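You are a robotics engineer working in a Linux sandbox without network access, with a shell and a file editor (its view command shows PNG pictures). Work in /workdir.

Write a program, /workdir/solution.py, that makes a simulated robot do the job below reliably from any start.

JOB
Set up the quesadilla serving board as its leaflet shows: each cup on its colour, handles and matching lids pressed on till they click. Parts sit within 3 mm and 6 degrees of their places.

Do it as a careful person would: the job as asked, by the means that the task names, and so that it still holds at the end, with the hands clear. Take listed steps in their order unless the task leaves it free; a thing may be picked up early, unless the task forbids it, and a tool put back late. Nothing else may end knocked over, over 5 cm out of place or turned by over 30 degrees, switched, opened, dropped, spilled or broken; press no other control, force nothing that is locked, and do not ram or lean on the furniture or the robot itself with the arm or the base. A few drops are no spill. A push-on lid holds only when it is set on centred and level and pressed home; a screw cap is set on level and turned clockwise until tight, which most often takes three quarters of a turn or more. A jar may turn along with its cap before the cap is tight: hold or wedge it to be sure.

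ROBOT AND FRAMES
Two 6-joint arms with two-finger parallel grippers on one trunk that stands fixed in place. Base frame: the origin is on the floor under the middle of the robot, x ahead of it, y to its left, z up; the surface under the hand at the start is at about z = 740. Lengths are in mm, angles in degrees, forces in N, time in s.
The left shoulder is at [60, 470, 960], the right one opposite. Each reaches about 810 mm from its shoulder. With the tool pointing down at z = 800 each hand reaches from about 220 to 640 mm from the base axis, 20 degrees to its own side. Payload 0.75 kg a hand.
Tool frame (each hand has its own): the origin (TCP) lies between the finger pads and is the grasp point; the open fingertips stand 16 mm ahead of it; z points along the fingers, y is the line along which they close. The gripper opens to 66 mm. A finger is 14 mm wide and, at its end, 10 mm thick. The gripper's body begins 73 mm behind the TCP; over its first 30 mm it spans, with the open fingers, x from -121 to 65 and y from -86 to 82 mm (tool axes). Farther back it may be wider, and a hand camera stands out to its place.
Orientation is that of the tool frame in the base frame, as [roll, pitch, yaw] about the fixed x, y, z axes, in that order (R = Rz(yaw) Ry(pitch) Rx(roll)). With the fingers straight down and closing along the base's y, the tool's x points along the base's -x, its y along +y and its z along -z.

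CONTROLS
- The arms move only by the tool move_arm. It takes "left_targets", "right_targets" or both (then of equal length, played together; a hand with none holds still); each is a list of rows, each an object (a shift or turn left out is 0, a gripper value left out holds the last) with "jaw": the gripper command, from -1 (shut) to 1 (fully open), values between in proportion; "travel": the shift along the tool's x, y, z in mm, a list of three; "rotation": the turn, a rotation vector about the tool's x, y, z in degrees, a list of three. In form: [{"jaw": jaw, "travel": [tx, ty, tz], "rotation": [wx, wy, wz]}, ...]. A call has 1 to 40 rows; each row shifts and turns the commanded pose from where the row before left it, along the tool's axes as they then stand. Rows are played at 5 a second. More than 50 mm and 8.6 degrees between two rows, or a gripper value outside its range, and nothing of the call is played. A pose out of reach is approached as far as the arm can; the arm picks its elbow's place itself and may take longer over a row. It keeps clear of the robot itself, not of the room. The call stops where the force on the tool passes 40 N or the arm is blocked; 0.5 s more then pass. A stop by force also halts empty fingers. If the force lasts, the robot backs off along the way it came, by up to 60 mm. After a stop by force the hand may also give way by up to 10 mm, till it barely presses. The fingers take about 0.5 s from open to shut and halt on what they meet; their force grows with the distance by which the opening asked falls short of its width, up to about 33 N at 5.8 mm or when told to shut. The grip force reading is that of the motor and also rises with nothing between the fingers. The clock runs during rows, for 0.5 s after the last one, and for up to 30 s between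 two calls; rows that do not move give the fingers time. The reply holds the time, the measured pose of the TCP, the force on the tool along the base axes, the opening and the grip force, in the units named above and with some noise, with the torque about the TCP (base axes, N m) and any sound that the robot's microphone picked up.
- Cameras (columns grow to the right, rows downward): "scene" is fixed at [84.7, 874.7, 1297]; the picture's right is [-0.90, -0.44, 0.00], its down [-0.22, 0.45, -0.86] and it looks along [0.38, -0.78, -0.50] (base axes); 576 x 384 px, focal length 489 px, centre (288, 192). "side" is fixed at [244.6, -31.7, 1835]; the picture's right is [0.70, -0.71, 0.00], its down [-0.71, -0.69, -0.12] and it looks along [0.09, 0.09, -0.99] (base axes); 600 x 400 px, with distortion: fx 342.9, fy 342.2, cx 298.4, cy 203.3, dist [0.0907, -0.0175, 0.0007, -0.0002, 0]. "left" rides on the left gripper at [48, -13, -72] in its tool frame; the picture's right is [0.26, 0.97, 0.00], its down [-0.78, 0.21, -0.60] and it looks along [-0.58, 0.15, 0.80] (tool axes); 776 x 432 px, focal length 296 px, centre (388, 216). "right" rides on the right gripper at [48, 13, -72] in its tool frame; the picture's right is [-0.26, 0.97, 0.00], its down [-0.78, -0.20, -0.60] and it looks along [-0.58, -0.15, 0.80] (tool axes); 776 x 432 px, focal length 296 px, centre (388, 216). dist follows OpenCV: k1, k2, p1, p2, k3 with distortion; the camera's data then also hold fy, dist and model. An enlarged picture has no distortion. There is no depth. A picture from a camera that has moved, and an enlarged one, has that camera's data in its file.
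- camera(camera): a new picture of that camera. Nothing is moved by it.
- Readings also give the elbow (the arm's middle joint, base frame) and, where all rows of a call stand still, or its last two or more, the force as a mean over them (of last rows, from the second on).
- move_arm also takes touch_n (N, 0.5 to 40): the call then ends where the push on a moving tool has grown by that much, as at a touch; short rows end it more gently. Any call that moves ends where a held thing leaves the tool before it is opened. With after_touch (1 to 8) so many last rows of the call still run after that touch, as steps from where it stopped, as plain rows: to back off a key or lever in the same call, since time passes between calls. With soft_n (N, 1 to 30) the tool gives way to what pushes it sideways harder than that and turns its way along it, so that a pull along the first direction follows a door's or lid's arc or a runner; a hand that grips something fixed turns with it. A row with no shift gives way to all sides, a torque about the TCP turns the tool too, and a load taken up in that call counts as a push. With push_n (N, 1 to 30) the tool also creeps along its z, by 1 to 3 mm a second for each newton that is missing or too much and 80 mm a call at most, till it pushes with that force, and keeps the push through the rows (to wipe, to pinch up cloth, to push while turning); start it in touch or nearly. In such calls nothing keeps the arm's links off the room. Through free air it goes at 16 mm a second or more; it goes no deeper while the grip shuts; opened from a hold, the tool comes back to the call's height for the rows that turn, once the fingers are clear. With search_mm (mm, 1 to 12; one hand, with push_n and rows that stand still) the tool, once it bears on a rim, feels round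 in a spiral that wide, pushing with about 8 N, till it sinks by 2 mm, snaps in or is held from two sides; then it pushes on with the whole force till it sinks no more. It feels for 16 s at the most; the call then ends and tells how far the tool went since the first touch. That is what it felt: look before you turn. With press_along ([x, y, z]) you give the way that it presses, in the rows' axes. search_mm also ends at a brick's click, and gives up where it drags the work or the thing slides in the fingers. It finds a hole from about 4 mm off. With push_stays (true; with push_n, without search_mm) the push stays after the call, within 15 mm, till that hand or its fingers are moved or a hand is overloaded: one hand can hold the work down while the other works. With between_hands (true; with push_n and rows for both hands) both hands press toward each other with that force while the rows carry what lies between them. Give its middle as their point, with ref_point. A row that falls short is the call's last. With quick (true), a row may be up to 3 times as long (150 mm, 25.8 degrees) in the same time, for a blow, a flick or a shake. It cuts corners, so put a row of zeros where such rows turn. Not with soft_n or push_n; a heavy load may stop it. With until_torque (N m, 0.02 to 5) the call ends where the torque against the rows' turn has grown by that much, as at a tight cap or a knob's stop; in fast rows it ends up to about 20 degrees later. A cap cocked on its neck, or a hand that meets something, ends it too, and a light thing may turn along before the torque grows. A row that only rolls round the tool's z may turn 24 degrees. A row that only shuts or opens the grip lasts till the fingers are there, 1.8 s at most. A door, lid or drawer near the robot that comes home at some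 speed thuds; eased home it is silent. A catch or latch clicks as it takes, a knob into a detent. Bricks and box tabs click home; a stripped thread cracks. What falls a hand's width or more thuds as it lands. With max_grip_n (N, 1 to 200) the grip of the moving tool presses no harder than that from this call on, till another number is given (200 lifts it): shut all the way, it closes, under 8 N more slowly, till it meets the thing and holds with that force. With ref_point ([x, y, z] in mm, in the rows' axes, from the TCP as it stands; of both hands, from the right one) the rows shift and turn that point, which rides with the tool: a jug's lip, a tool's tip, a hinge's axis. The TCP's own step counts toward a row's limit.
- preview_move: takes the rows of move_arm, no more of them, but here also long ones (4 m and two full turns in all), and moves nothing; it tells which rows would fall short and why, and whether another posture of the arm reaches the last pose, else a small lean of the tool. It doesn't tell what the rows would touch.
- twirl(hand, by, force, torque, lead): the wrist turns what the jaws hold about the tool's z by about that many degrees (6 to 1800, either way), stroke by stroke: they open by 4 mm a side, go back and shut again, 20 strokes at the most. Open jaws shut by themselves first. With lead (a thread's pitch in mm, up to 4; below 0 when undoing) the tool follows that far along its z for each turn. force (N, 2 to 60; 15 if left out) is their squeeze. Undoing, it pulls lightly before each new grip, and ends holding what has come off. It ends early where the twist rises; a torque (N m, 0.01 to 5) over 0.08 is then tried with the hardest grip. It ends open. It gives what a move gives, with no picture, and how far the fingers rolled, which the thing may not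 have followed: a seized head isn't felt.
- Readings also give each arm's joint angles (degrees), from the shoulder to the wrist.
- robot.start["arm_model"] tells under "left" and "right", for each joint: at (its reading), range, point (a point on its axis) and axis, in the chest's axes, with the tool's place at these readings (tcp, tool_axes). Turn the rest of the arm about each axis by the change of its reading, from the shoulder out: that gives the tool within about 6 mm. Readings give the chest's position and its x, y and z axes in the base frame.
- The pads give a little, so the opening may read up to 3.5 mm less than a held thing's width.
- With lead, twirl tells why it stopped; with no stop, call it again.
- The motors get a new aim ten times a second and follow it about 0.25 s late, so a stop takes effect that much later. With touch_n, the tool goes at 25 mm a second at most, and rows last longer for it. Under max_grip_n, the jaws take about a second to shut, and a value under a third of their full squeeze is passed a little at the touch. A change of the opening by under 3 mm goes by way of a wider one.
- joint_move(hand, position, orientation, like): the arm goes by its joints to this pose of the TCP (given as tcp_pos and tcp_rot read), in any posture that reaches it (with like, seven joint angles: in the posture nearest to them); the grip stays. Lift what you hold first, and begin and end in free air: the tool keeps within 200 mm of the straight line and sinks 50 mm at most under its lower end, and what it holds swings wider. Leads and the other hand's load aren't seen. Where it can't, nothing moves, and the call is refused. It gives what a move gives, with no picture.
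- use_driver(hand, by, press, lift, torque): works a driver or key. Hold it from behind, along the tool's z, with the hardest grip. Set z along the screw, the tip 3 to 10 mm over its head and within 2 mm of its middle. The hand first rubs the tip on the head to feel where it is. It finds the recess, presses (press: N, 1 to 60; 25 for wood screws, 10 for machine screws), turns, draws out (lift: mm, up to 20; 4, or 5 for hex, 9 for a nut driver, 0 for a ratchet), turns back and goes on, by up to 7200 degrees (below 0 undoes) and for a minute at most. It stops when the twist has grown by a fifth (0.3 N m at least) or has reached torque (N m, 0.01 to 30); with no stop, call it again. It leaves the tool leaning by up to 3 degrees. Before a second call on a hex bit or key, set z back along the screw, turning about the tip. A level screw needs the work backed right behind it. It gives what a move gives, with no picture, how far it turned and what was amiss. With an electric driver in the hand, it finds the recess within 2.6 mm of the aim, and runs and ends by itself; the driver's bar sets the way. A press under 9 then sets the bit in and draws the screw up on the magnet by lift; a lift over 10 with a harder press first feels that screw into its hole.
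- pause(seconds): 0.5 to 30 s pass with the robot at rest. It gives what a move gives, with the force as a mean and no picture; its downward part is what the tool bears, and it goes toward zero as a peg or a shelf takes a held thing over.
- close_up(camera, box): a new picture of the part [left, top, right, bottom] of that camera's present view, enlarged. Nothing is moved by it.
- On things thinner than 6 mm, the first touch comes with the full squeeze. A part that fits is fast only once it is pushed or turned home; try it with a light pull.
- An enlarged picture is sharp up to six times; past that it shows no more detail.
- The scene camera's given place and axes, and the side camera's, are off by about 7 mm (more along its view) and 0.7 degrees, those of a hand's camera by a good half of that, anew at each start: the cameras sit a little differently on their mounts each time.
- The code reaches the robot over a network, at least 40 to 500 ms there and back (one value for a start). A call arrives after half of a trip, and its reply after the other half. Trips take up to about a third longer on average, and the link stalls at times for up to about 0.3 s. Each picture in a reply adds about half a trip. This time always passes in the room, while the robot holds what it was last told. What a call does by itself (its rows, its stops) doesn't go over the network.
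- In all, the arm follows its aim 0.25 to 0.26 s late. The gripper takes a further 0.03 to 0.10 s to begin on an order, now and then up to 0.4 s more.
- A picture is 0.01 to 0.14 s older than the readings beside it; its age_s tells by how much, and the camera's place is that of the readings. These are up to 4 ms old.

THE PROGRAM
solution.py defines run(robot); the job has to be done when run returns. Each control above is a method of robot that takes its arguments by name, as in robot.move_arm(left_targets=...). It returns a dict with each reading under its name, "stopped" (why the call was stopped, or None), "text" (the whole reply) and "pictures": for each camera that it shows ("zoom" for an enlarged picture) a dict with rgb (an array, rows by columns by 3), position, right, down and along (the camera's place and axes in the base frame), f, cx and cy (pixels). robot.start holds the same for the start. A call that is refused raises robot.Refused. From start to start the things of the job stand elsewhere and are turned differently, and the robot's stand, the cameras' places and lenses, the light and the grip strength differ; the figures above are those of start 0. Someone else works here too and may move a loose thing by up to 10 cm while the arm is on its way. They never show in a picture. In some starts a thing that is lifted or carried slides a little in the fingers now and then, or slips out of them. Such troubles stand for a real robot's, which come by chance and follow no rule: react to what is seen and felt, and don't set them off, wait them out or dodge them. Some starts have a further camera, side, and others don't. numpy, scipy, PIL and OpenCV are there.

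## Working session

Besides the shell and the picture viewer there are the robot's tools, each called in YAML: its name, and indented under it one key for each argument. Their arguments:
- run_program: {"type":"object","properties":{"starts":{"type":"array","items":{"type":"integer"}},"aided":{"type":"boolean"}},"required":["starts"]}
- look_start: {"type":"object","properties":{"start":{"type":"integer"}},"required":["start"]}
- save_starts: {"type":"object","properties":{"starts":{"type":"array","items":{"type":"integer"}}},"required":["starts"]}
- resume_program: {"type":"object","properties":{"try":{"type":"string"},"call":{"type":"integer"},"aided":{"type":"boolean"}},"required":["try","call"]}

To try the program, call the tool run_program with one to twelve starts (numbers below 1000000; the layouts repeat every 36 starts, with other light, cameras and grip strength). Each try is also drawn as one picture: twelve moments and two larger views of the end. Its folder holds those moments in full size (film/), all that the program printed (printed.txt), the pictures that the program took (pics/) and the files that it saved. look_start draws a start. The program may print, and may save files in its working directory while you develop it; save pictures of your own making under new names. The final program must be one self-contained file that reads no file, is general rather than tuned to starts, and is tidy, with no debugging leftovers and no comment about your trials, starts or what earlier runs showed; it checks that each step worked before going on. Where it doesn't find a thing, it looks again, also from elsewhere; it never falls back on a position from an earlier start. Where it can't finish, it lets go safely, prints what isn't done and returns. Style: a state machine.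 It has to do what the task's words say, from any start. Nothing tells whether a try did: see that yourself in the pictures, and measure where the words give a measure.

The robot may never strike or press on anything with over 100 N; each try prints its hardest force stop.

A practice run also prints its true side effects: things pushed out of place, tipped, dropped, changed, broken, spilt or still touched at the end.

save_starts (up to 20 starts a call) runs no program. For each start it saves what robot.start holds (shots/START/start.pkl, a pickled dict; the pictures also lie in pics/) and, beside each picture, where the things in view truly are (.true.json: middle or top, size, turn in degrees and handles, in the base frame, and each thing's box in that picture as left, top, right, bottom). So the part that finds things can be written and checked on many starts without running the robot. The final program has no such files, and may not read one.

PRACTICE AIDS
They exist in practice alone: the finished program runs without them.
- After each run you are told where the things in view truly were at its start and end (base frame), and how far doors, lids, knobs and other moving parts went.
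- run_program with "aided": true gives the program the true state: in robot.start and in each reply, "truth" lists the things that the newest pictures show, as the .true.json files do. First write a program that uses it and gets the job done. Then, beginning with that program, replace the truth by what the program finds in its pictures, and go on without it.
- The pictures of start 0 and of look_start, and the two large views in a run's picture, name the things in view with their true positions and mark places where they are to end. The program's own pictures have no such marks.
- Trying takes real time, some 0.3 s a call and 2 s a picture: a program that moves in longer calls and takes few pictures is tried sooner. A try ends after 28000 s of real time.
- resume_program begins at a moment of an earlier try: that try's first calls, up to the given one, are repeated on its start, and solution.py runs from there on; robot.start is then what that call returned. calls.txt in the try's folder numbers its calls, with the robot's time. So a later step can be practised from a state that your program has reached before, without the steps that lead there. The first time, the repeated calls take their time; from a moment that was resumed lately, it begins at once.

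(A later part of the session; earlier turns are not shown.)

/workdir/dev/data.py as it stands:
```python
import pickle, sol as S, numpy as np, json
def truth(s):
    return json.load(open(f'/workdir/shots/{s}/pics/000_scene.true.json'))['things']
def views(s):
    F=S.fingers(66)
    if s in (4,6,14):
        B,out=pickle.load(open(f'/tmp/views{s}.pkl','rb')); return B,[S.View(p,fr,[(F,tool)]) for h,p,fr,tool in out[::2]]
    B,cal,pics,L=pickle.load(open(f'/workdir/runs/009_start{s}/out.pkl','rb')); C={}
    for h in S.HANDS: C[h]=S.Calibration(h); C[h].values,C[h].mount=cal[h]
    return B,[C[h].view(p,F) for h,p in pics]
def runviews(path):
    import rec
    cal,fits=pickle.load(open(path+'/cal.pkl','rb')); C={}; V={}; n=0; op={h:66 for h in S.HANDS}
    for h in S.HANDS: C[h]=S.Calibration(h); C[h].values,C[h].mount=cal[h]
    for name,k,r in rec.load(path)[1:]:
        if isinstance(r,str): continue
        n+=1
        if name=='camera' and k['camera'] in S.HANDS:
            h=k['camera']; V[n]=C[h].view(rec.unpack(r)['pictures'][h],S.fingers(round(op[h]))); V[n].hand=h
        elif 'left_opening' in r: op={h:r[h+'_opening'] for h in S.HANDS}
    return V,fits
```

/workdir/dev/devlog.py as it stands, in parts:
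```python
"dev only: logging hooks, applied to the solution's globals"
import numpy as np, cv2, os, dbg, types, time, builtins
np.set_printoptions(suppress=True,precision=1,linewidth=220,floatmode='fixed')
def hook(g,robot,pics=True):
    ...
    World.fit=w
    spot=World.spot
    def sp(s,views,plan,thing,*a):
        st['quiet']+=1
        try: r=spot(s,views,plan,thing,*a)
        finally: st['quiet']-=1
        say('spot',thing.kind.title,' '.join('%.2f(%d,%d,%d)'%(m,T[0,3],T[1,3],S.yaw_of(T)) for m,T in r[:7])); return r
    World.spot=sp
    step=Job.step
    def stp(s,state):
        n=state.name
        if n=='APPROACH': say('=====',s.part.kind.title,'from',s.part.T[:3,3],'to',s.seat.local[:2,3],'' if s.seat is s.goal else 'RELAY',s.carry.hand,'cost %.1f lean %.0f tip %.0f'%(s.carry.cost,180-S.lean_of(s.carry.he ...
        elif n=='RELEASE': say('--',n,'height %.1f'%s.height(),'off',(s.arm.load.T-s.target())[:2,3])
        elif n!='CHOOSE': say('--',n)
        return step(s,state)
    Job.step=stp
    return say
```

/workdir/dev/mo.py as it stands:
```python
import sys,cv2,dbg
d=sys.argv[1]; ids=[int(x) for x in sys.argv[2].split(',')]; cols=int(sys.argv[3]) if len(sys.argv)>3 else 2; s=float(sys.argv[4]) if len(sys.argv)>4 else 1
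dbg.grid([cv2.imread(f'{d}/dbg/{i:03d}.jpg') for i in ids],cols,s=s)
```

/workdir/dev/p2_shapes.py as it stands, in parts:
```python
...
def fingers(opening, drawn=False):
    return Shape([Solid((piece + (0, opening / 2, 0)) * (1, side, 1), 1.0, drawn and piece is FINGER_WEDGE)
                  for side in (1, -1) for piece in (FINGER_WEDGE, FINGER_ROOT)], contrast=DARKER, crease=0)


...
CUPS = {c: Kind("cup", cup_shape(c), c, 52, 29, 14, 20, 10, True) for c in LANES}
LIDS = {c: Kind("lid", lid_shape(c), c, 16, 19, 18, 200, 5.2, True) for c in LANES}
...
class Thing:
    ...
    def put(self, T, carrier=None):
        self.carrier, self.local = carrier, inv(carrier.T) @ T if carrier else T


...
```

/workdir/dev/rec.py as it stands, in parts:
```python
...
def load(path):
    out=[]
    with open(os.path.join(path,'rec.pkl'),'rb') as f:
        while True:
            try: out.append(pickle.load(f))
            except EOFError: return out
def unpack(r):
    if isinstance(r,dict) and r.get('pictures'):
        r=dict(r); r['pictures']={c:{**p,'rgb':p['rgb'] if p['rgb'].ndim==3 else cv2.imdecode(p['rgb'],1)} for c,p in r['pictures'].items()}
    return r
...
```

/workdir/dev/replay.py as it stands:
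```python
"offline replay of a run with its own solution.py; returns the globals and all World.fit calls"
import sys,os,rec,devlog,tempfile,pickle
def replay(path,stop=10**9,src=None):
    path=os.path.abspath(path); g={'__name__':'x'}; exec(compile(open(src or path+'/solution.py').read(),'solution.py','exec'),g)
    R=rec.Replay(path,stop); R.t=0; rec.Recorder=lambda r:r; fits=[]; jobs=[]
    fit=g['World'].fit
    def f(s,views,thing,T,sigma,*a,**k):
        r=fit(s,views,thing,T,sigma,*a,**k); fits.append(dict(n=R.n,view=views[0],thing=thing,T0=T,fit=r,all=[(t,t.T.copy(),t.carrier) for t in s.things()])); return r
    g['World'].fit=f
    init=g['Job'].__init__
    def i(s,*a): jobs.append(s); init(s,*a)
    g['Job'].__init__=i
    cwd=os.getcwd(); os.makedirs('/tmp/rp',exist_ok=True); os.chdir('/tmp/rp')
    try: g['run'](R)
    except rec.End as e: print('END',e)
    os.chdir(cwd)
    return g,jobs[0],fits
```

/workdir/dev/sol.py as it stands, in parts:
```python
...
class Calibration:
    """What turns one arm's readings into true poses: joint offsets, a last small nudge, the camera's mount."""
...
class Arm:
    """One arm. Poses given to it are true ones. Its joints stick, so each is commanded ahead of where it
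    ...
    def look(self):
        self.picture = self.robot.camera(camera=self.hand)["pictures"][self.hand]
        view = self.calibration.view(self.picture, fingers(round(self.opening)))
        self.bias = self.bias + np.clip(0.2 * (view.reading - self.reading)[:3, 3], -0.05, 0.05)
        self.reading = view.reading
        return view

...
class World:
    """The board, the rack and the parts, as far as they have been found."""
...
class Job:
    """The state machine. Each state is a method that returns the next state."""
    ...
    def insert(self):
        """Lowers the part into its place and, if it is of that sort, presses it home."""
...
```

run_program:
  starts: [9]

```text
start 9: the program ran to its end; ended at 1796 s after 881 calls; force stops 0; side effects: none; picture: runs/013_start9/film.png
truly, at the start (base frame, mm): serving board middle [425.0, 54.0, 757.0], turned -90.0 degrees; divider middle [424.0, 418.0, 769.0], turned -91.0 degrees; divider middle [423.0, 388.0, 769.0], turned -91.0 degrees; divider middle [423.0, 358.0, 769.0], turned -91.0 degrees; divider middle [423.0, 328.0, 769.0], turned -91.0 degrees; divider middle [422.0, 298.0, 769.0], turned -91.0 degrees; dip spoon middle [344.0, 409.0, 786.0], turned -91.0 degrees; dip spoon middle [343.0, 359.0, 786.0], turned -91.0 degrees; dip spoon middle [342.0, 309.0, 786.0], turned -91.0 degrees; toasted quesadilla middle [504.0, 329.0, 766.0], turned 176.0 degrees; toasted quesadilla middle [664.0, 73.0, 766.0], turned 102.0 degrees; toasted quesadilla middle [616.0, 294.0, 770.0], turned -95.0 degrees; toasted quesadilla middle [614.0, 260.0, 770.0], turned -95.0 degrees; salsa cup middle [474.0, -155.0, 757.0], turned 87.0 degrees; sour cream cup middle [723.0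, -178.0, 757.0], turned 117.0 degrees; guacamole cup middle [393.0, -208.0, 757.0], turned 129.0 degrees
truly, at the end (base frame, mm): serving board middle [424.0, 52.0, 757.0], turned -89.0 degrees; divider middle [424.0, 77.0, 775.0], turned -89.0 degrees; divider middle [423.0, 106.0, 775.0], turned -89.0 degrees; divider middle [423.0, 134.0, 775.0], turned -89.0 degrees; divider middle [422.0, 163.0, 775.0], turned -89.0 degrees; divider middle [424.0, 48.0, 775.0], turned -89.0 degrees; dip spoon middle [363.0, -54.0, 790.0], turned 94.0 degrees; dip spoon middle [425.0, -53.0, 790.0], turned 91.0 degrees; dip spoon middle [488.0, -53.0, 790.0], turned 92.0 degrees; toasted quesadilla middle [421.0, 61.0, 790.0], turned -89.0 degrees; toasted quesadilla middle [665.0, 72.0, 766.0], turned 101.0 degrees; toasted quesadilla middle [421.0, 91.0, 790.0], turned -89.0 degrees; toasted quesadilla middle [421.0, 119.0, 790.0], turned -89.0 degrees; salsa cup middle [362.0, -4.0, 772.0], turned 101.0 degrees; sour cream cup middle [425.0, -2.0, 772.0], turned 115.0 degrees; guacamole cup middle [488.0, 0.0, 772.0], turned 66.0 degrees
99 INSERT: the handle did not click
147 INSERT: the divider does not go down into its place
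311 GRASP: the hand does not get to the white cup
324 GRASP: the hand does not get to the white cup
452 ALIGN: the board is not where it was
473 INSERT: the white lid did not click
528 INSERT: the spoon does not go down into its place
591 ALIGN: the board is not where it was
612 INSERT: the spoon does not go down into its place
621 ALIGN: the board is not where it was
692 INSERT: the board is not where it was
710 INSERT: the board is not where it was
728 INSERT: the board is not where it was
788 GRASP: the fingers missed the quesadilla
880 Not done: a quesadilla is not in its place.
881 881 calls 1518
```

```bash
cd /workdir/runs/013_start9; grep -v -e ' move ' -e ' spot ' -e 'max_grip' -e '-- [AGCI]' log.txt | awk '!/ fit / || /board|rack/ {print}' | sed -e 's/ seen [0-9]* share//' | awk '{ if ($2=="fit") { printf "%s ", $6 } else print }' | cut -c1-260 | head -150
```

```text
48 -- SURVEY
48 ===== handle from [636.6 133.3 738.9] to [-143.0    0.0]  left cost 6.5 lean 40 tip 0
0.99 0.90 69 play push_n=14 search_mm=3 [424.7 191.1 804.4] op 12.7 grip 32.5 F [-1.8 -0.6  0.3] the left went: [0.7, -0.5, -0.9] | heard: snap | stopped in row 3 (left hand): sank
69 -- RELEASE height 0.2 off [1.6 0.1]
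0.86 74 ===== handle from [ 632.5 -134.9  739.7] to [143.0   0.0]  right cost 8.8 lean 16 tip 20
0.72 0.65 98 play push_n=14 search_mm=3 [427.4 -82.2 804.6] op 12.5 grip 32.8 F [1.1 1.1 3.7] the right went: [1.6, 6.5, -10.0] | stopped in row 3 (right hand): sank
99 play push_n=26 [435.0 -74.2 803.7] op 12.6 grip 32.7 F [-7.7 -9.1 25.4] 
99 !! INSERT: the handle did not click
99 -- RECOVER
0.71 0.64 116 play push_n=14 search_mm=3 [424.9 -93.3 804.0] op 12.6 grip 33.6 F [-3.8 -2.8  7.2] the right went: [0.2, -0.5, -0.8] | heard: snap | stopped in row 3 (right hand): sank
116 -- RELEASE height -0.2 off [ 2.7 -0.3]
0.80 121 ===== divider from [426.5 293.7 745.2] to [4.0 0.0]  left cost 0.3 lean 8 tip 0
0.80 0.74 0.71 0.80 147 play push_n=10 search_mm=3 [433.9  43.4 804.6] op 4.6 grip 32.8 F [ 7.9 -8.0  9.0] the left went: [2.5, 2.3, -0.7]
147 !! INSERT: the divider does not go down into its place
147 -- RECOVER
0.71 0.80 164 play push_n=10 search_mm=3 [428.1  44.1 792.3] op 4.7 grip 33.1 F [-8.5  8.7 11.4] the left went: [-2.1, 0.6, -1.8]
164 -- RELEASE height -3.6 off [0.3 0.6]
0.70 169 ===== divider from [430.6 412.5 744.9] to [-25.0   0.0]  left cost 0.0 lean 0 tip 0
0.79 0.74 0.69 0.67 191 -- RELEASE height 1.5 off [-0.6 -0.1]
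0.73 196 ===== divider from [429.4 382.1 744.2] to [-54.0   0.0]  left cost 0.0 lean 0 tip 0
0.82 0.79 0.69 0.60 218 play push_n=10 search_mm=3 [429.4 104.2 792.1] op 4.5 grip 33.1 F [ 0.9  1.0 10.7] the left went: [-1.0, 1.7, -0.9]
218 -- RELEASE height -0.8 off [ 0.8 -0.1]
0.64 223 ===== divider from [428.5 351.9 743.9] to [-83.0   0.0]  left cost 0.0 lean 0 tip 0
0.86 0.82 0.68 0.65 245 play push_n=10 search_mm=3 [427.7 132.8 792.3] op 4.8 grip 32.5 F [-8.8  8.4 10.6] the left went: [-4.4, 1.5, -1.1]
245 -- RELEASE height -3.8 off [-4.6  1.3]
0.59 250 ===== divider from [426.8 322.3 744.3] to [-112.0    0.0]  left cost 0.0 lean 0 tip 0
0.90 0.82 0.61 0.56 271 play push_n=10 search_mm=3 [426.0 157.8 793.3] op 4.7 grip 33.1 F [ 1.8 -0.4  6.0] the left went: [-3.4, 0.9, -11.8] | stopped in row 3 (left hand): sank
271 -- RELEASE height -1.6 off [-0.7 -1.1]
0.62 276 ===== red cup from [ 474.0 -161.1  739.0] to [ 54.0 -63.0]  right cost 0.1 lean 8 tip 0
0.67 0.67 298 -- RELEASE height 0.4 off [0.4 0.0]
0.67 303 ===== white cup from [ 722.0 -187.5  739.3] to [54.0  0.0]  right cost 5.5 lean 40 tip 0
311 !! GRASP: the hand does not get to the white cup
311 -- RECOVER
314 ===== white cup from [ 723.8 -185.6  738.4] to [54.0  0.0]  right cost 5.8 lean 40 tip 0
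324 !! GRASP: the hand does not get to the white cup
324 -- RECOVER
327 ===== white cup from [ 723.0 -185.4  739.0] to [54.0  0.0]  right cost 5.8 lean 40 tip 0
0.62 0.60 353 play push_n=6 search_mm=3 [422.8  -8.3 792.5] op 50.3 grip 18.1 F [ 3.9 10.7  5.9] the right went: [1.6, -1.9, -0.9]
353 -- RELEASE height -0.1 off [5.1 0.3]
0.58 358 ===== green cup from [ 391.8 -213.6  739.6] to [54.0 63.0]  right cost 1.3 lean 24 tip 0
0.72 0.60 380 -- RELEASE height 0.9 off [-0.2 -0.2]
0.69 385 ===== red lid from [ 576.8 -322.3  740.3] to [ 54.0 -63.0]  right cost 0.1 lean 8 tip 0
0.56 0.53 404 play push_n=14 search_mm=3 [364.0  -6.6 811.6] op 16.1 grip 32.8 F [-0.6 -1.6  3.0] the right went: [0.4, 0.6, -1.2] | heard: snap | stopped in row 3 (right hand): sank
404 -- RELEASE height 2.1 off [0.9 1.0]
0.51 409 ===== green lid from [ 479.2 -290.9  740.5] to [54.0 63.0]  right cost 1.5 lean 24 tip 0
0.63 0.56 430 play push_n=14 search_mm=3 [488.6  -4.7 813.8] op 16.3 grip 32.7 F [-4.1 -4.3  4.7] the right went: [0.3, 0.4, -0.5] | heard: snap | stopped in row 3 (right hand): sank
430 -- RELEASE height 1.8 off [1.1 2.1]
0.55 435 ===== white lid from [ 375.9 -304.6  740.5] to [54.0  0.0]  right cost 1.0 lean 16 tip 0
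0.47 0.43 452 !! ALIGN: the board is not where it was
452 -- RECOVER
455 -- SEARCH
0.61 0.58 472 play push_n=14 search_mm=3 [424.8  -6.7 815.3] op 16.4 grip 33.2 F [ 2.2  1.4 13.7] the right went: [0.2, 0.0, -1.1]
473 play push_n=26 [429.5  -0.9 816.4] op 16.4 grip 32.4 F [-5.0 -8.4 24.5] 
473 !! INSERT: the white lid did not click
473 -- RECOVER
0.60 0.60 486 play push_n=14 search_mm=3 [423.1  -6.9 811.8] op 16.4 grip 32.9 F [-2.8 -3.6  5.9] the right went: [0.9, -0.8, -3.4] | heard: snap | stopped in row 3 (right hand): sank
486 -- RELEASE height 0.8 off [2.2 1.7]
0.57 491 ===== spoon from [344.1 305.4 744.1] to [105.0  63.0]  left cost 4.8 lean 40 tip 0
0.79 0.71 0.98 0.86 528 play push_n=10 search_mm=3 [344.8  22.2 836.3] op 3.8 grip 32.8 F [-4.3  4.4 11.0] the left went: [2.7, -2.2, -0.7]
528 !! INSERT: the spoon does not go down into its place
528 -- RECOVER
0.90 0.84 542 play push_n=10 search_mm=3 [489.2 -52.2 819.7] op 3.7 grip 33.0 F [-6.1  4.0  1.4] the left went: [0.1, -0.7, -16.1] | stopped in row 3 (left hand): sank
542 -- RELEASE height -4.3 off [ 2.2 -5.8]
0.60 547 ===== spoon from [345.8 357.1 743.1] to [105.0   0.0]  left cost 2.3 lean 32 tip 0
0.77 0.78 0.70 0.67 571 -- RELEASE height -0.9 off [0.3 0.6]
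0.59 576 ===== spoon from [347.9 409.2 742.8] to [105.0 -63.0]  left cost 1.5 lean 16 tip 0
0.71 0.65 0.53 0.45 591 !! ALIGN: the board is not where it was
591 -- RECOVER
594 -- SEARCH
0.54 0.46 612 play push_n=10 search_mm=3 [369.8 -73.0 842.5] op 3.7 grip 33.4 F [ 2.6 -3.3 13.3] the left went: [2.7, -3.6, -1.6]
612 !! INSERT: the spoon does not go down into its place
612 -- RECOVER
0.54 0.44 621 !! ALIGN: the board is not where it was
621 -- RECOVER
624 -- SEARCH
0.55 0.45 641 -- RELEASE height 1.7 off [-0.5 -0.4]
0.51 646 ===== quesadilla from [509.3 321.5 741.0] to [-10.5   0.0]  left cost 0.5 lean 0 tip 0
0.59 0.51 0.47 667 -- RELEASE height 0.2 off [-0.2  0.3]
0.52 672 ===== quesadilla from [619.6 287.2 741.2] to [-39.5   0.0]  left cost 2.2 lean 8 tip 0
0.50 0.46 0.37 692 !! INSERT: the board is not where it was
692 -- RECOVER
695 -- SEARCH
0.56 0.51 0.43 710 !! INSERT: the board is not where it was
710 -- RECOVER
713 -- SEARCH
0.54 0.52 0.43 728 !! INSERT: the board is not where it was
728 -- RECOVER
731 -- SEARCH
0.56 0.52 0.46 749 -- RELEASE height 0.9 off [0.2 0.9]
0.56 754 ===== quesadilla from [619.9 248.8 741.5] to [-68.5   0.0]  left cost 2.4 lean 16 tip 0
0.57 0.53 0.45 775 -- RELEASE height 1.7 off [ 0.7 -1.0]
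0.52 780 ===== quesadilla from [666.4  64.5 739.3] to [-97.5   0.0]  left cost 17.6 lean 32 tip 30
788 !! GRASP: the fingers missed the quesadilla
788 -- RECOVER
792 -- SEARCH
798 -- SEARCH
802 -- SEARCH
806 -- SEARCH
810 -- SEARCH
814 -- SEARCH
814 -- SEARCH
818 -- SEARCH
818 -- SEARCH
822 -- SEARCH
827 -- SEARCH
831 -- SEARCH
831 -- SEARCH
835 -- SEARCH
835 -- SEARCH
839 -- SEARCH
843 -- SEARCH
847 -- SEARCH
851 -- SEARCH
855 -- SEARCH
855 -- SEARCH
859 -- SEARCH
859 -- SEARCH
863 -- SEARCH
868 -- SEARCH
872 -- SEARCH
872 -- SEARCH
876 -- SEARCH
876 -- SEARCH
880 -- FINISH
880 !! Not done: a quesadilla is not in its place.
881 !! 881 calls 1518
```

View /workdir/runs/013_start9/film.png

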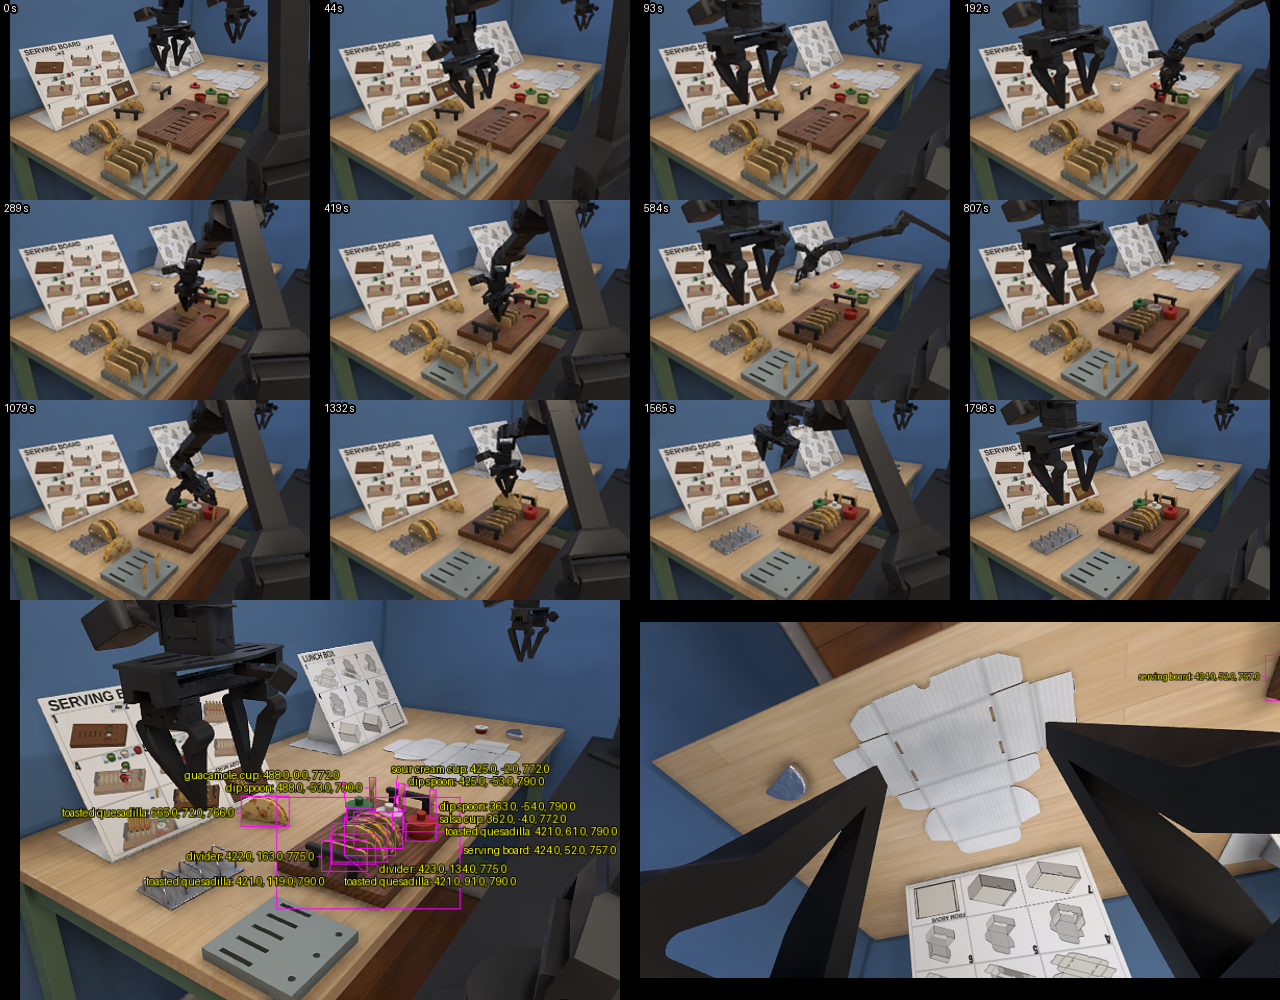

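```bash
cd /workdir/runs/013_start9; show(){ awk -v a=$1 -v b=$2 '$1>=a && $1<=b' log.txt | sed -e 's/ seen [0-9]* share [0-9.]*//' | cut -c1-170; }; show 133 164; echo; show 238 245; echo; show 303 311
```

```text
133 move l 3 [429.5 291.6 793.7] err [0.5 0.5 1.2] 1.2 Fz -3.4 op 4.6 
134 move l 5 [429.5 291.6 830.7] err [-4.9  1.2 -1.2] 0.5 Fz -3.1 op 4.6 
135 fit 33 divider sup 0.79 d [ 1.9  0.1 -0.6 -0.4 -2.1 -0.4] at [423.3 292.7 787.7]
135 fit 34 divider sup 0.79 d [ 2.0  0.1 -0.8 -0.4 -2.2 -0.4] at [423.4 292.7 787.6]
135 -- ALIGN
136 move l 15 [429.7  45.1 853.1] err [-4.7  1.0 -2.4] 0.3 Fz 1.2 op 4.6 
137 fit 35 divider sup 0.80 d [ 0.4 -0.1 -1.4 -0.7 -0.6 -0.1] at [423.0  46.5 807.3]
137 fit 36 divider sup 0.81 d [ 0.5 -0.1 -1.9 -0.7 -0.5 -0.2] at [423.0  46.5 806.8]
137 fit 37 board sup 0.71 d [ 0.5 -0.7  0.6 -0.0  0.1 -0.1] at [426.3  49.0 764.6]
138 move l 5 [429.0  44.2 818.9] err [-0.5  0.8 -1.3] 0.6 Fz 0.3 op 4.6 
139 fit 38 divider sup 0.79 d [-0.0  0.3 -0.2  0.3  0.2  0.1] at [426.2  45.8 773.8]
139 fit 39 divider sup 0.80 d [ 0.0  0.3 -0.3  0.2  0.2  0.1] at [426.2  45.8 773.7]
139 fit 40 board sup 0.80 d [ 0.1  0.0  0.0  0.0  0.0 -0.0] at [426.3  48.9 764.0]
140 move l 2 [429.0  44.0 812.6] err [0.3 1.0 0.5] 0.3 Fz 1.1 op 4.6 
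140 -- INSERT
141 move l 2 [429.0  44.0 809.6] err [-1.2  0.8 -0.6] 0.2 Fz 1.9 op 4.6 
142 move l 1 [429.0  44.0 809.6] err [-1.3  0.7 -0.7] 0.2 Fz 1.0 op 4.6 
143 move l 1 [429.0  44.0 809.6] err [-1.0  0.3 -0.8] 0.2 Fz -0.3 op 4.6 
144 move l 1 [429.0  44.0 809.6] err [-0.6 -0.2 -0.9] 0.2 Fz 0.6 op 4.6 
145 move l 4 [429.0  44.0 804.1] err [ 1.1 -2.0  1.4] 0.5 Fz 9.3 op 4.6 
146 move l 4 [429.0  44.0 794.6] err [ 2.3 -2.9 10.6] 1.2 Fz 13.3 op 4.6 
147 play push_n=10 search_mm=3 [433.9  43.4 804.6] op 4.6 grip 32.8 F [ 7.9 -8.0  9.0] the left went: [2.5, 2.3, -0.7]
147 !! INSERT: the divider does not go down into its place
147 -- RECOVER
149 move l 3 [433.7  43.6 812.6] err [-4.2  6.0 -3.9] 1.5 Fz -2.4 op 4.6 
150 move l 5 [433.7  43.6 844.6] err [-2.6  2.8 -7.5] 2.0 Fz -3.7 op 4.6 
150 -- ALIGN
151 move l 2 [431.2  46.4 891.6] err [-0.5  0.5 -6.9] 1.9 Fz -3.3 op 4.6 
153 move l 5 [429.0  44.0 853.8] err [-1.8  0.7  1.3] 0.4 Fz 1.4 op 4.6 
154 fit 41 divider sup 0.82 d [ 0.9  0.1 -0.3 -0.0 -1.3 -0.0] at [425.2  45.4 811.3]
154 fit 42 divider sup 0.82 d [ 1.0  0.1 -0.4 -0.0 -1.5 -0.1] at [425.3  45.4 811.3]
154 fit 43 board sup 0.71 d [-0.1 -0.3  0.7 -0.0  0.1  0.0] at [426.1  49.1 764.7]
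155 move l 5 [428.8  44.0 819.6] err [ 0.5  0.6 -1.0] 0.3 Fz 1.0 op 4.6 
156 fit 44 divider sup 0.78 d [ 0.0 -0.0  0.1 -0.0  0.0  0.0] at [426.3  45.5 774.9]
156 fit 45 divider sup 0.79 d [-2.8  0.2 -1.5 -0.0  4.3  0.7] at [423.5  45.8 773.3]
156 fit 46 board sup 0.80 d [ 0.2  0.1  0.0 -0.0  0.0 -0.0] at [426.2  48.8 764.0]
157 move l 2 [428.9  43.8 812.8] err [ 0.6 -1.8 -0.7] 0.1 Fz -0.5 op 4.6 
157 -- INSERT
158 move l 2 [428.9  43.8 809.8] err [-0.1 -0.3 -1.9] 0.3 Fz 0.7 op 4.6 
159 move l 1 [428.9  43.8 809.8] err [-2.0  2.5 -3.9] 0.8 Fz 1.6 op 4.6 
160 move l 2 [428.9  43.8 809.8] err [ 2.5 -1.6  2.3] 0.3 Fz 0.5 op 4.6 
161 move l 2 [428.9  43.8 809.8] err [ 0.3 -0.3 -1.7] 0.3 Fz 0.8 op 4.6 
162 move l 1 [428.9  43.8 809.8] err [-1.1  1.0 -3.7] 0.6 Fz 0.9 op 4.6 
163 move l 3 [428.9  43.8 804.3] err [-0.9  0.7  1.7] 0.5 Fz 1.0 op 4.6 
164 play push_n=10 search_mm=3 [428.1  44.1 792.3] op 4.7 grip 33.1 F [-8.5  8.7 11.4] the left went: [-2.1, 0.6, -1.8]
164 -- RELEASE height -3.6 off [0.3 0.6]

238 fit 77 divider sup 0.87 d [ 0.1  0.1 -0.8 -0.3 -1.3  0.1] at [428.2 131.6 809.5]
238 fit 78 divider sup 0.90 d [ 0.2  0.1 -1.2 -0.3 -1.5  0.0] at [428.3 131.6 809.1]
238 fit 79 board sup 0.68 d [-0.2 -0.1  0.4 -0.1 -0.0  0.0] at [425.8  49.7 764.4]
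239 move l 5 [431.5 132.0 818.8] err [-0.8  1.4 -0.4] 0.1 Fz 1.4 op 4.8 
240 fit 80 divider sup 0.86 d [-0.5  0.1 -0.3  0.2  0.5  0.1] at [425.7 134.1 774.8]
240 fit 81 divider sup 0.86 d [-0.5  0.2 -0.6  0.1  0.6  0.1] at [425.6 134.2 774.5]
240 fit 82 board sup 0.65 d [ 0.3  0.2  0.5 -0.1 -0.1 -0.0] at [426.0  49.4 764.5]
241 move l 2 [431.8 131.7 813.2] err [-0.5 -0.1 -2.2] 0.4 Fz 0.6 op 4.8 
241 -- INSERT
242 move l 1 [431.8 131.7 810.2] err [-0.5 -0.4 -1.0] 0.4 Fz 2.0 op 4.8 
243 move l 4 [431.8 131.7 804.7] err [-0.0 -1.0  0.5] 0.2 Fz 1.7 op 4.8 
244 move l 4 [431.8 131.7 795.2] err [ 0.2 -0.8  4.8] 0.3 Fz 3.7 op 4.8 
245 play push_n=10 search_mm=3 [427.7 132.8 792.3] op 4.8 grip 32.5 F [-8.8  8.4 10.6] the left went: [-4.4, 1.5, -1.1]
245 -- RELEASE height -3.8 off [-4.6  1.3]

303 fit 107 board sup 0.67 d [ 0.4  0.3  0.6  0.0  0.1 -0.0] at [424.4  45.8 764.6]
303 fit 108 red cup sup 0.85 d [-0.7 -0.0  0.7  0.0  0.5 -0.0] at [361.1  -8.9 755.2]
303 ===== white cup from [ 722.0 -187.5  739.3] to [54.0  0.0]  right cost 5.5 lean 40 tip 0
304 move r 14 [ 688.0 -196.7  835.7] err [ 2.7  0.8 -3.9] 0.3 Fz 1.9 op 65.5 
305 fit 109 white cup sup 0.54 d [ 1.6  1.9 -1.3 -0.0  0.2  0.0] at [ 723.6 -185.6  738.7]
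306 move r 3 [ 709.5 -189.4  804.5] err [-1.3 -1.4 -3.3] 0.7 Fz 0.7 op 65.5 
307 fit 110 white cup sup 0.52 d [ 0.2 -0.1 -1.6 -0.0  0.2  0.0] at [ 723.8 -185.6  738.4]
307 -- GRASP
308 move r 3 [ 715.8 -187.8  794.6] err [-0.9 -0.0 -0.7] 0.7 Fz 1.5 op 65.5 
309 move r 3 [ 720.8 -186.5  781.4] err [-1.3  0.6  0.5] 0.7 Fz 2.7 op 65.5 
310 move r 3 [ 720.8 -186.5  776.4] err [2.0 0.1 9.7] 0.4 Fz 3.3 op 65.5 
311 move r 4 [ 720.8 -186.5  776.4] err [ 2.7 -0.3  7.5] 0.5 Fz 3.3 op 65.5 
311 !! GRASP: the hand does not get to the white cup
311 -- RECOVER
```

```bash
cd /workdir/dev; python joints.py ../runs/013_start9 304 337 | cut -c1-175;  cd /workdir/runs/013_start9; show(){ awk -v a=$1 -v b=$2 '$1>=a && $1<=b' log.txt | sed -e 's/ seen [0-9]* share [0-9.]*//' | cut -c1-170; }; show 317 324;  show 328 338
```

```text
304 r 18 q [-25.00  44.00] dcmd [-30.90  15.92 -10.80 -13.63 -35.30  22.76] dq [-30.94  14.11 -11.70 -13.23 -34.56  22.22] lag [-0.05 -0.96  0.65 -0.30 -0.58  0.46]
306 r  6 q [-16.00  33.00] dcmd [ -0.25   8.75 -12.44   1.68   3.52  -2.07] dq [ -0.31   8.34 -10.84   1.37   2.88  -1.61] lag [ 0.01 -0.55 -0.95  0.00  0.06 -0.00]
308 r  6 q [-13.00  28.00] dcmd [-0.10  3.56 -5.64  0.72  2.03 -0.90] dq [-0.05  3.41 -5.47  0.70  1.99 -0.79] lag [-0.04 -0.40 -1.13  0.03  0.10 -0.11]
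309 r  5 q [-9.00 23.00] dcmd [-0.11  3.83 -5.29  0.45  1.41 -0.59] dq [-0.03  3.40 -4.57  0.38  1.12 -0.28] lag [-0.13  0.03 -1.85  0.09  0.39 -0.42]
310 r  5 q [-9.00 22.00] dcmd [-0.07  0.85 -0.04 -0.30 -0.66 -0.08] dq [-0.15  0.06 -0.58 -0.06 -0.28 -0.08] lag [-0.05  0.82 -1.31 -0.14  0.01 -0.42]
311 r  6 q [-9.00 23.00] dcmd [ 0.04  0.13  0.88 -0.25 -0.99  0.32] dq [-0.08  0.14  0.27 -0.03 -0.71 -0.09] lag [ 0.07  0.81 -0.70 -0.37 -0.26 -0.01]
312 r  3 q [-9.00 23.00] dcmd [ 0.00  0.00  0.00  0.00  0.00  0.00] dq [-0.00 -0.04  0.12 -0.01 -0.08  0.01] lag [ 0.07  0.85 -0.82 -0.36 -0.18 -0.02]
313 r  6 q [-10.00  23.00] dcmd [-0.05 -4.66  1.25  0.35  0.33  0.10] dq [-0.07 -0.33  0.59  0.31  0.93 -0.37] lag [ 0.09 -3.48 -0.16 -0.32 -0.79  0.46]
314 r  7 q [-12.00  22.00] dcmd [ 0.05 -1.90 -3.02  0.83  4.21 -1.05] dq [ 0.01 -2.96 -1.23  0.39  2.74 -0.36] lag [ 0.13 -2.42 -1.94  0.12  0.68 -0.24]
315 r  4 q [-15.00  19.00] dcmd [-0.06 -2.22 -3.49  0.84  5.44 -0.99] dq [-0.01 -2.09 -3.19  0.98  5.39 -0.94] lag [ 0.08 -2.55 -2.25 -0.02  0.72 -0.29]
317 r  9 q [-24.00  44.00] dcmd [  0.84  -5.27  21.70  -3.69 -12.20   4.47] dq [  0.71  -7.51  21.18  -3.58 -12.24   4.16] lag [ 0.20 -1.06  0.79 -0.30 -0.60  0.38]
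319 r  6 q [-17.00  35.00] dcmd [ -0.59   7.94 -10.91   1.39   2.73  -1.79] dq [-0.35  6.98 -8.56  1.17  1.77 -1.46] lag [-0.04 -0.10 -1.56 -0.08  0.36  0.05]
321 r  7 q [-13.00  28.00] dcmd [-0.09  4.05 -6.40  0.74  2.28 -0.93] dq [-0.04  4.24 -6.95  0.79  2.75 -0.84] lag [-0.08 -0.28 -1.01 -0.12 -0.11 -0.03]
322 r  5 q [-9.00 23.00] dcmd [-0.10  3.81 -5.13  0.42  1.28 -0.55] dq [-0.01  3.84 -5.20  0.24  1.24 -0.32] lag [-0.17 -0.31 -0.94  0.05 -0.07 -0.26]
323 r  5 q [-9.00 23.00] dcmd [-0.06  0.55  0.56 -0.38 -0.96  0.42] dq [-0.12 -0.04 -0.26  0.01 -0.21 -0.08] lag [-0.11  0.28 -0.12 -0.34 -0.82  0.24]
324 r  6 q [-9.00 23.00] dcmd [ 0.02  0.09  0.79 -0.22 -0.87  0.28] dq [-0.02  0.28  0.14 -0.03 -0.83 -0.12] lag [-0.07  0.09  0.53 -0.52 -0.85  0.64]
325 r  3 q [-9.00 23.00] dcmd [ 0.00  0.00  0.00  0.00  0.00  0.00] dq [-0.00 -0.03  0.12 -0.01 -0.09  0.01] lag [-0.06  0.11  0.41 -0.51 -0.76  0.63]
326 r  6 q [-11.00  25.00] dcmd [-0.05 -4.40  0.85  0.23  0.55 -0.67] dq [-0.02 -1.48  2.32 -0.10 -0.73 -0.08] lag [-0.09 -2.81 -1.07 -0.17  0.52  0.04]
327 r  7 q [-13.00  24.00] dcmd [ 0.01 -2.41 -2.01  1.15  3.72 -1.01] dq [ 0.00 -2.36 -1.66  0.77  3.87 -0.66] lag [-0.09 -2.85 -1.41  0.21  0.36 -0.32]
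328 r  4 q [-16.00  22.00] dcmd [-0.02 -3.19 -1.96  0.87  5.09 -1.07] dq [-0.04 -3.34 -1.79  0.98  5.05 -1.11] lag [-0.07 -2.70 -1.58  0.10  0.40 -0.28]
330 r  9 q [-25.00  44.00] dcmd [  0.91  -5.35  21.96  -4.11 -12.65   5.16] dq [  0.98  -8.13  21.87  -4.24 -12.33   5.34] lag [-0.13 -0.53  0.40  0.03 -0.87 -0.19]
332 r  6 q [-17.00  34.00] dcmd [ -0.85   8.58 -11.68   1.76   2.77  -2.29] dq [ -0.75   8.56 -10.57   1.64   2.25  -2.20] lag [-0.22 -0.51 -0.71  0.15 -0.35 -0.28]
334 r  6 q [-13.00  28.00] dcmd [-0.10  3.78 -6.08  0.76  2.26 -0.95] dq [-0.18  3.82 -5.95  0.91  2.15 -1.07] lag [-0.14 -0.55 -0.84  0.00 -0.25 -0.16]
335 r  5 q [-9.00 23.00] dcmd [-0.03  3.82 -5.49  0.39  1.64 -0.50] dq [-0.04  3.46 -5.19  0.20  1.33 -0.36] lag [-0.13 -0.19 -1.13  0.19  0.06 -0.30]
336 r  5 q [-9.00 23.00] dcmd [ 0.04  0.59  0.67 -0.51 -1.10  0.62] dq [-0.08  0.08  0.17  0.08 -0.79  0.01] lag [-0.01  0.32 -0.63 -0.41 -0.25  0.31]
337 r  5 q [-9.00 23.00] dcmd [ 0.37  0.04  0.70 -0.24 -0.72  0.31] dq [ 0.26 -0.06  0.75 -0.52 -0.95  0.73] lag [ 0.11  0.42 -0.67 -0.13 -0.02 -0.11]
317 move r 5 [ 689.9 -194.8  834.8] err [ 0.9 -0.1 -3.3] 0.2 Fz 1.9 op 65.5 
318 fit 111 white cup sup 0.55 d [-1.1 -0.0 -1.1 -0.0  0.2  0.0] at [ 722.7 -185.6  738.9]
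319 move r 3 [ 708.6 -189.5  804.8] err [-3.1 -1.9 -0.9] 0.5 Fz 1.6 op 65.5 
320 fit 112 white cup sup 0.51 d [ 0.3  0.2 -1.0 -0.0  0.2  0.0] at [ 723.0 -185.4  739.0]
320 -- GRASP
321 move r 4 [ 715.1 -187.6  795.2] err [-0.8 -0.1  0.3] 0.6 Fz 1.2 op 65.5 
322 move r 3 [ 720.0 -186.3  782.0] err [-0.3  0.8  0.4] 0.6 Fz 1.2 op 65.5 
323 move r 3 [ 720.0 -186.3  777.0] err [1.8 0.3 8.2] 0.2 Fz 4.3 op 65.5 
324 move r 4 [ 720.0 -186.3  777.0] err [2.5 0.7 5.5] 0.4 Fz 3.3 op 65.5 
324 !! GRASP: the hand does not get to the white cup
324 -- RECOVER
328 move r 2 [ 722.2 -186.0  865.5] err [-0.4 -0.5 -3.0] 0.2 Fz -3.3 op 65.5 
330 move r 5 [ 689.1 -194.6  835.5] err [-1.6  2.3 -0.2] 0.3 Fz 1.6 op 65.5 
331 fit 113 white cup sup 0.56 d [-0.1 -0.2 -1.1 -0.0  0.2  0.0] at [ 722.9 -185.6  738.9]
332 move r 3 [ 708.8 -189.5  804.7] err [-1.7 -1.7 -3.2] 0.8 Fz 1.3 op 65.5 
333 fit 114 white cup sup 0.52 d [ 0.7  0.0 -1.4 -0.0  0.2  0.0] at [ 723.6 -185.6  738.6]
333 -- GRASP
334 move r 3 [ 715.6 -187.8  794.8] err [-0.8 -1.5 -2.6] 0.9 Fz 2.1 op 65.5 
335 move r 3 [ 720.6 -186.5  781.7] err [ 0.6 -0.7  2.1] 0.5 Fz 1.2 op 65.5 
336 move r 3 [ 720.6 -186.5  776.7] err [ 1.9 -0.6  6.6] 0.2 Fz 3.3 op 65.5 
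337 move r 3 [ 720.6 -186.5  776.7] err [0.7 1.8 4.1] 0.5 Fz 3.4 op 65.5 
338 play max_grip_n=20 [ 720.4 -185.1  776.6] op 50.6 grip 19.1 F [-4.4 -2.8  3.8] 
```

```bash
cd /workdir/runs/013_start9; grep -E "^(6[5-9][0-9]|7[0-9][0-9]) (fit|play)" log.txt | sed -e 's/ seen [0-9]* share [0-9.]*//' | cut -c1-130 | awk '($1>=647&&$1<=692)||$1>=780' | uniq -w3
```

```text
650 fit 255 quesadilla sup 0.69 d [-0.7 -0.0 -5.4 -0.1  0.0 -0.0] at [510.2 324.1 736.6]
654 play max_grip_n=15 [510.6 320.0 792.2] op 13.2 grip 15.8 F [-0.1  0.0  6.7] 
657 fit 256 quesadilla sup 0.72 d [ 3.3  1.2 -3.5  0.5 -2.4  0.0] at [514.1 319.5 775.1]
659 fit 258 quesadilla sup 0.85 d [ 0.2 -0.3 -0.1 -0.4 -0.3 -0.2] at [430.1  54.0 837.3]
661 fit 261 quesadilla sup 0.83 d [ 0.2  0.0 -0.2 -0.0 -0.3 -0.1] at [425.1  57.6 807.4]
665 fit 264 quesadilla sup 0.77 d [ 0.8 -0.0 -0.2 -0.0 -0.5 -0.2] at [425.9  56.1 779.3]
668 play max_grip_n=200.0 [427.1  56.8 822.3] op 21.3 grip 0.0 F [ 2.5 -2.3  1.0] 
672 fit 267 board sup 0.52 d [-0.7  0.5  0.4 -0.0  0.0  0.0] at [425.2  46.8 764.4]
674 fit 269 quesadilla sup 0.82 d [-0.6 -0.1 -2.5 -0.3 -0.0  0.8] at [620.2 287.2 739.5]
676 fit 270 quesadilla sup 0.81 d [-0.9  0.5 -2.5 -0.1  0.0 -0.4] at [621.0 286.6 739.5]
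681 play max_grip_n=15 [622.4 287.5 793.1] op 13.6 grip 12.9 F [-9.6  2.8  1.4] 
684 fit 271 quesadilla sup 0.76 d [ 2.2  0.9 -2.2  0.3 -1.5  0.2] at [622.7 286.6 783.6]
686 fit 273 quesadilla sup 0.68 d [ 1.1 -0.2 -3.5 -0.0 -0.8 -0.5] at [423.4  86.9 836.8]
688 fit 276 quesadilla sup 0.80 d [ 0.8 -0.0 -0.7 -0.3 -0.4 -0.1] at [423.5  86.1 808.0]
692 fit 279 quesadilla sup 0.83 d [-0.5  0.1 -0.7 -0.1  0.3  0.2] at [426.4  84.3 776.0]
780 fit 324 board sup 0.52 d [-0.2  0.0  0.1 -0.0 -0.0  0.1] at [425.0  46.7 764.1]
782 fit 326 quesadilla sup 0.68 d [-0.2  0.0 -6.1 -0.1 -0.0  0.3] at [666.2  64.4 735.9]
784 fit 327 quesadilla sup 0.69 d [ 1.2  0.0 -5.6 -0.1 -0.0  0.3] at [667.4  64.7 736.4]
788 play max_grip_n=15 [665.6  71.3 789.4] op 19.7 grip 15.2 F [1.0 0.1 5.2] 
790 play max_grip_n=200.0 [663.9  71.5 785.3] op 28.0 grip 0.6 F [ 4.0 -2.3  1.5] 
```

```bash
cd /workdir/dev; python mo.py ../runs/013_start9 255,270,279,281,327,324 2
```

```text
(no output)
```

View /tmp/m.png

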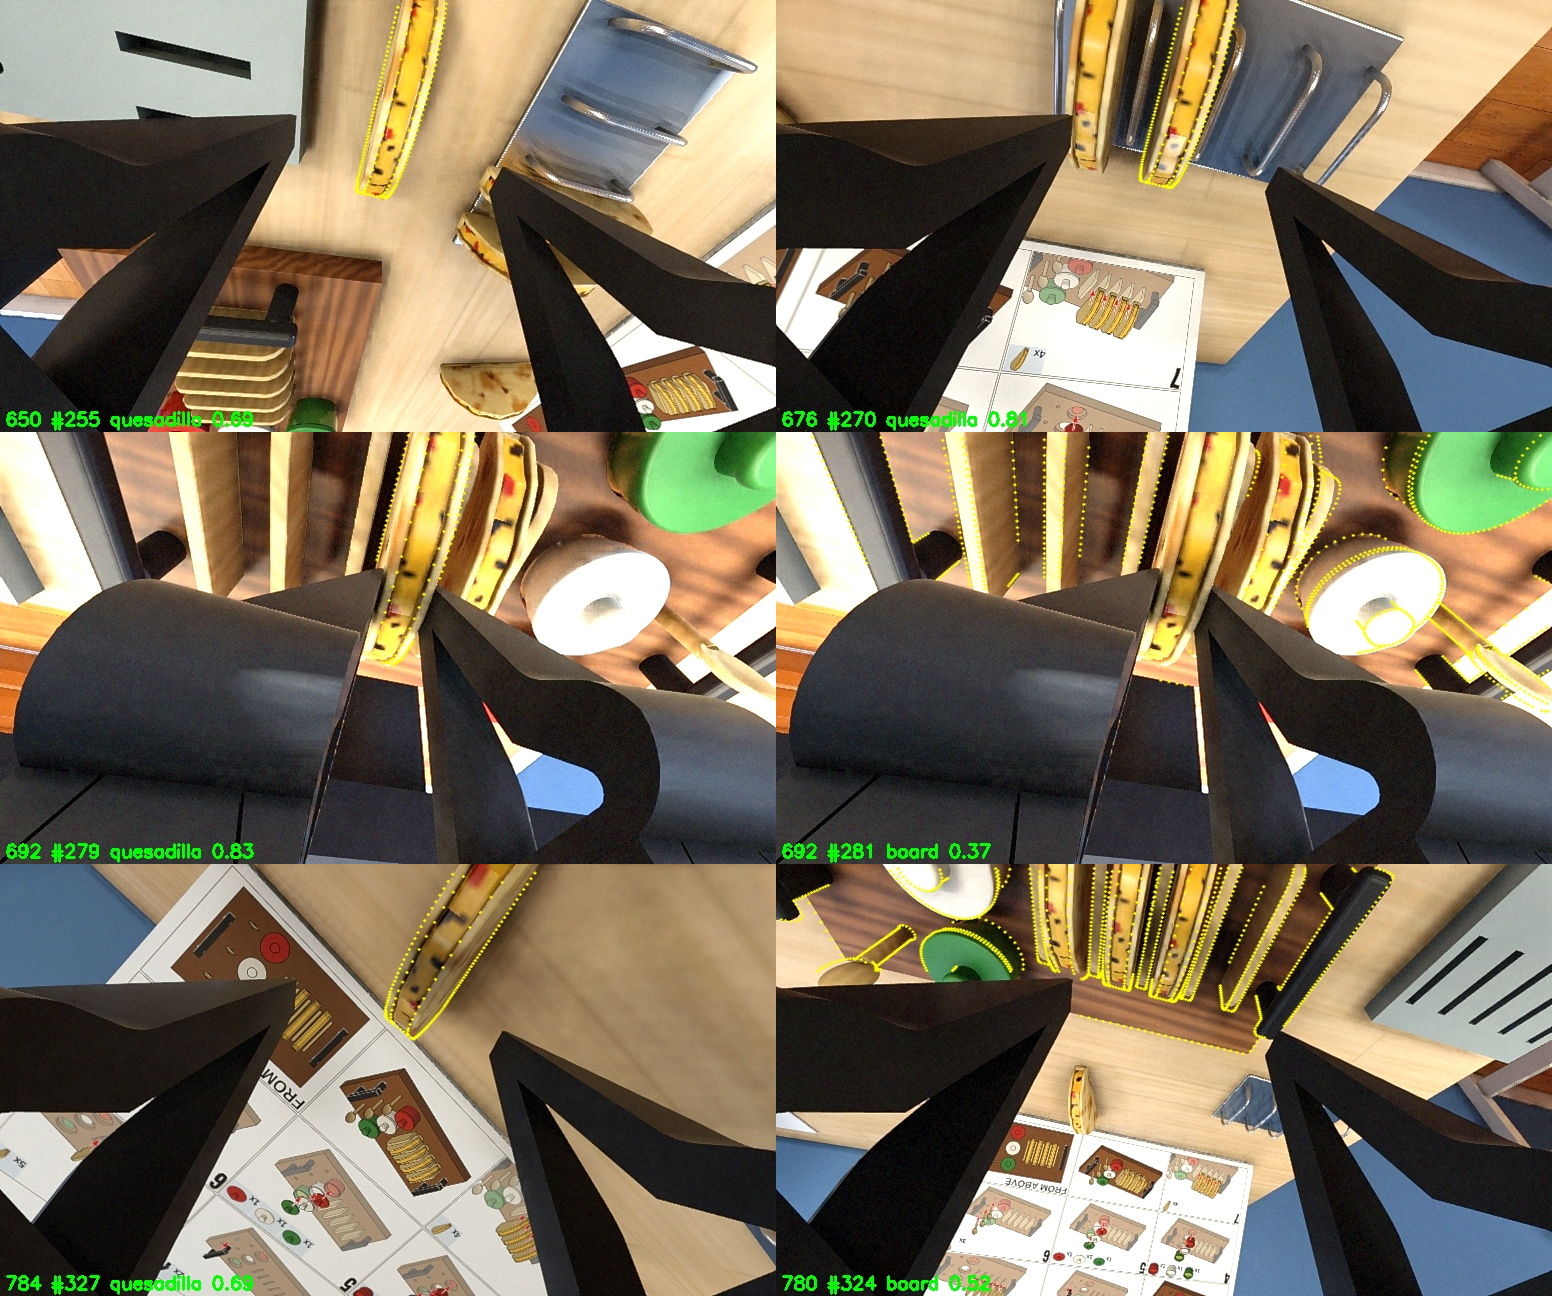

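```bash
cd /workdir/dev; python - <<'E'
s=open('devlog.py').read()
s=s.replace("    step=Job.step\n","""    look=Arm.look; snaps=open('snaps.pkl','wb')
    def lk(s):
        v=look(s); J=st.get('job')
        if J:
            W=J.world; allt=[W.board,W.rack]+W.parts
            pickle.dump(dict(n=robot.n,hand=s.hand,frame=v.frame,tool=v.tool,op=s.opening,state=st['state'],part=allt.index(J.part) if J.part else -1,cal=(s.calibration.values,s.calibration.mount),
              things=[(t.kind.title,t.T.copy() if t.located else None,'table' if t.carrier is None else 'hand' if isinstance(t.carrier,Arm) else t.carrier.kind.name) for t in allt]),snaps); snaps.flush()
        return v
    Arm.look=lk
    step=Job.step
""").replace("        n=state.name\n","        n=st['state']=state.name; st['job']=s\n").replace("time, builtins","time, builtins, pickle")
open('devlog.py','w').write(s)
E
cat > snaps.py <<'E'
"views of a run with the things as believed then"
import pickle, rec, sol as S, numpy as np
KINDS={k.title:k for k in [S.BOARD,S.RACK,S.HANDLE,S.DIVIDER,S.SPOON,S.QUESADILLA,*S.CUPS.values(),*S.LIDS.values()]}
class Run:
    def __init__(s,path):
        s.snaps=[]
        with open(path+'/snaps.pkl','rb') as f:
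            try:
                while True: s.snaps.append(pickle.load(f))
            except EOFError: pass
        s.calls=[c for c in rec.load(path) if not isinstance(c[2],str)]; s.by={x['n']:x for x in s.snaps}
        s.cal={x['hand']:x['cal'] for x in s.snaps}
    def picture(s,x): return rec.unpack(s.calls[x['n']][2])['pictures'][x['hand']]
    def view(s,x):
        C=S.Calibration(x['hand']); C.values,C.mount=s.cal[x['hand']] if x['state']=='CALIBRATE' else x['cal']
        return C.view(s.picture(x),S.fingers(round(x['op'])))
    def world(s,x):
        W=S.World(); allt=[W.board,W.rack]+W.parts
        for t,(name,T,c) in zip(allt,x['things']):
            t.carrier=t.local=None
            if T is not None: t.put(T,{'board':W.board,'rack':W.rack}.get(c))
            t.where=c
        return W,allt
E
cat > /tmp/t.py <<'E'
import sys,time; sys.path.insert(0,'/workdir/dev')
import replay
g,J,fits=replay.replay('/workdir/runs/013_start9',790)
E
time python /tmp/t.py 2>&1 | tail -3; cp /tmp/rp/snaps.pkl ../runs/013_start9/; python - <<'E'
import data
print([t for t in data.truth(9) if 'quesa' in t['name']][0])
E
```

```text
728 INSERT: the board is not where it was
788 GRASP: the fingers missed the quesadilla
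END end of record
{'name': 'toasted quesadilla', 'centre': [504.0, 329.0, 766.0], 'size': [15.0, 103.0, 52.0], 'yaw': 176.0, 'tilt': 0, 'foot_top_z': [740.0, 791.0], 'box': [179, 263, 234, 311]}
real	3m6.438s
user	4m17.124s
sys	0m7.737s
```

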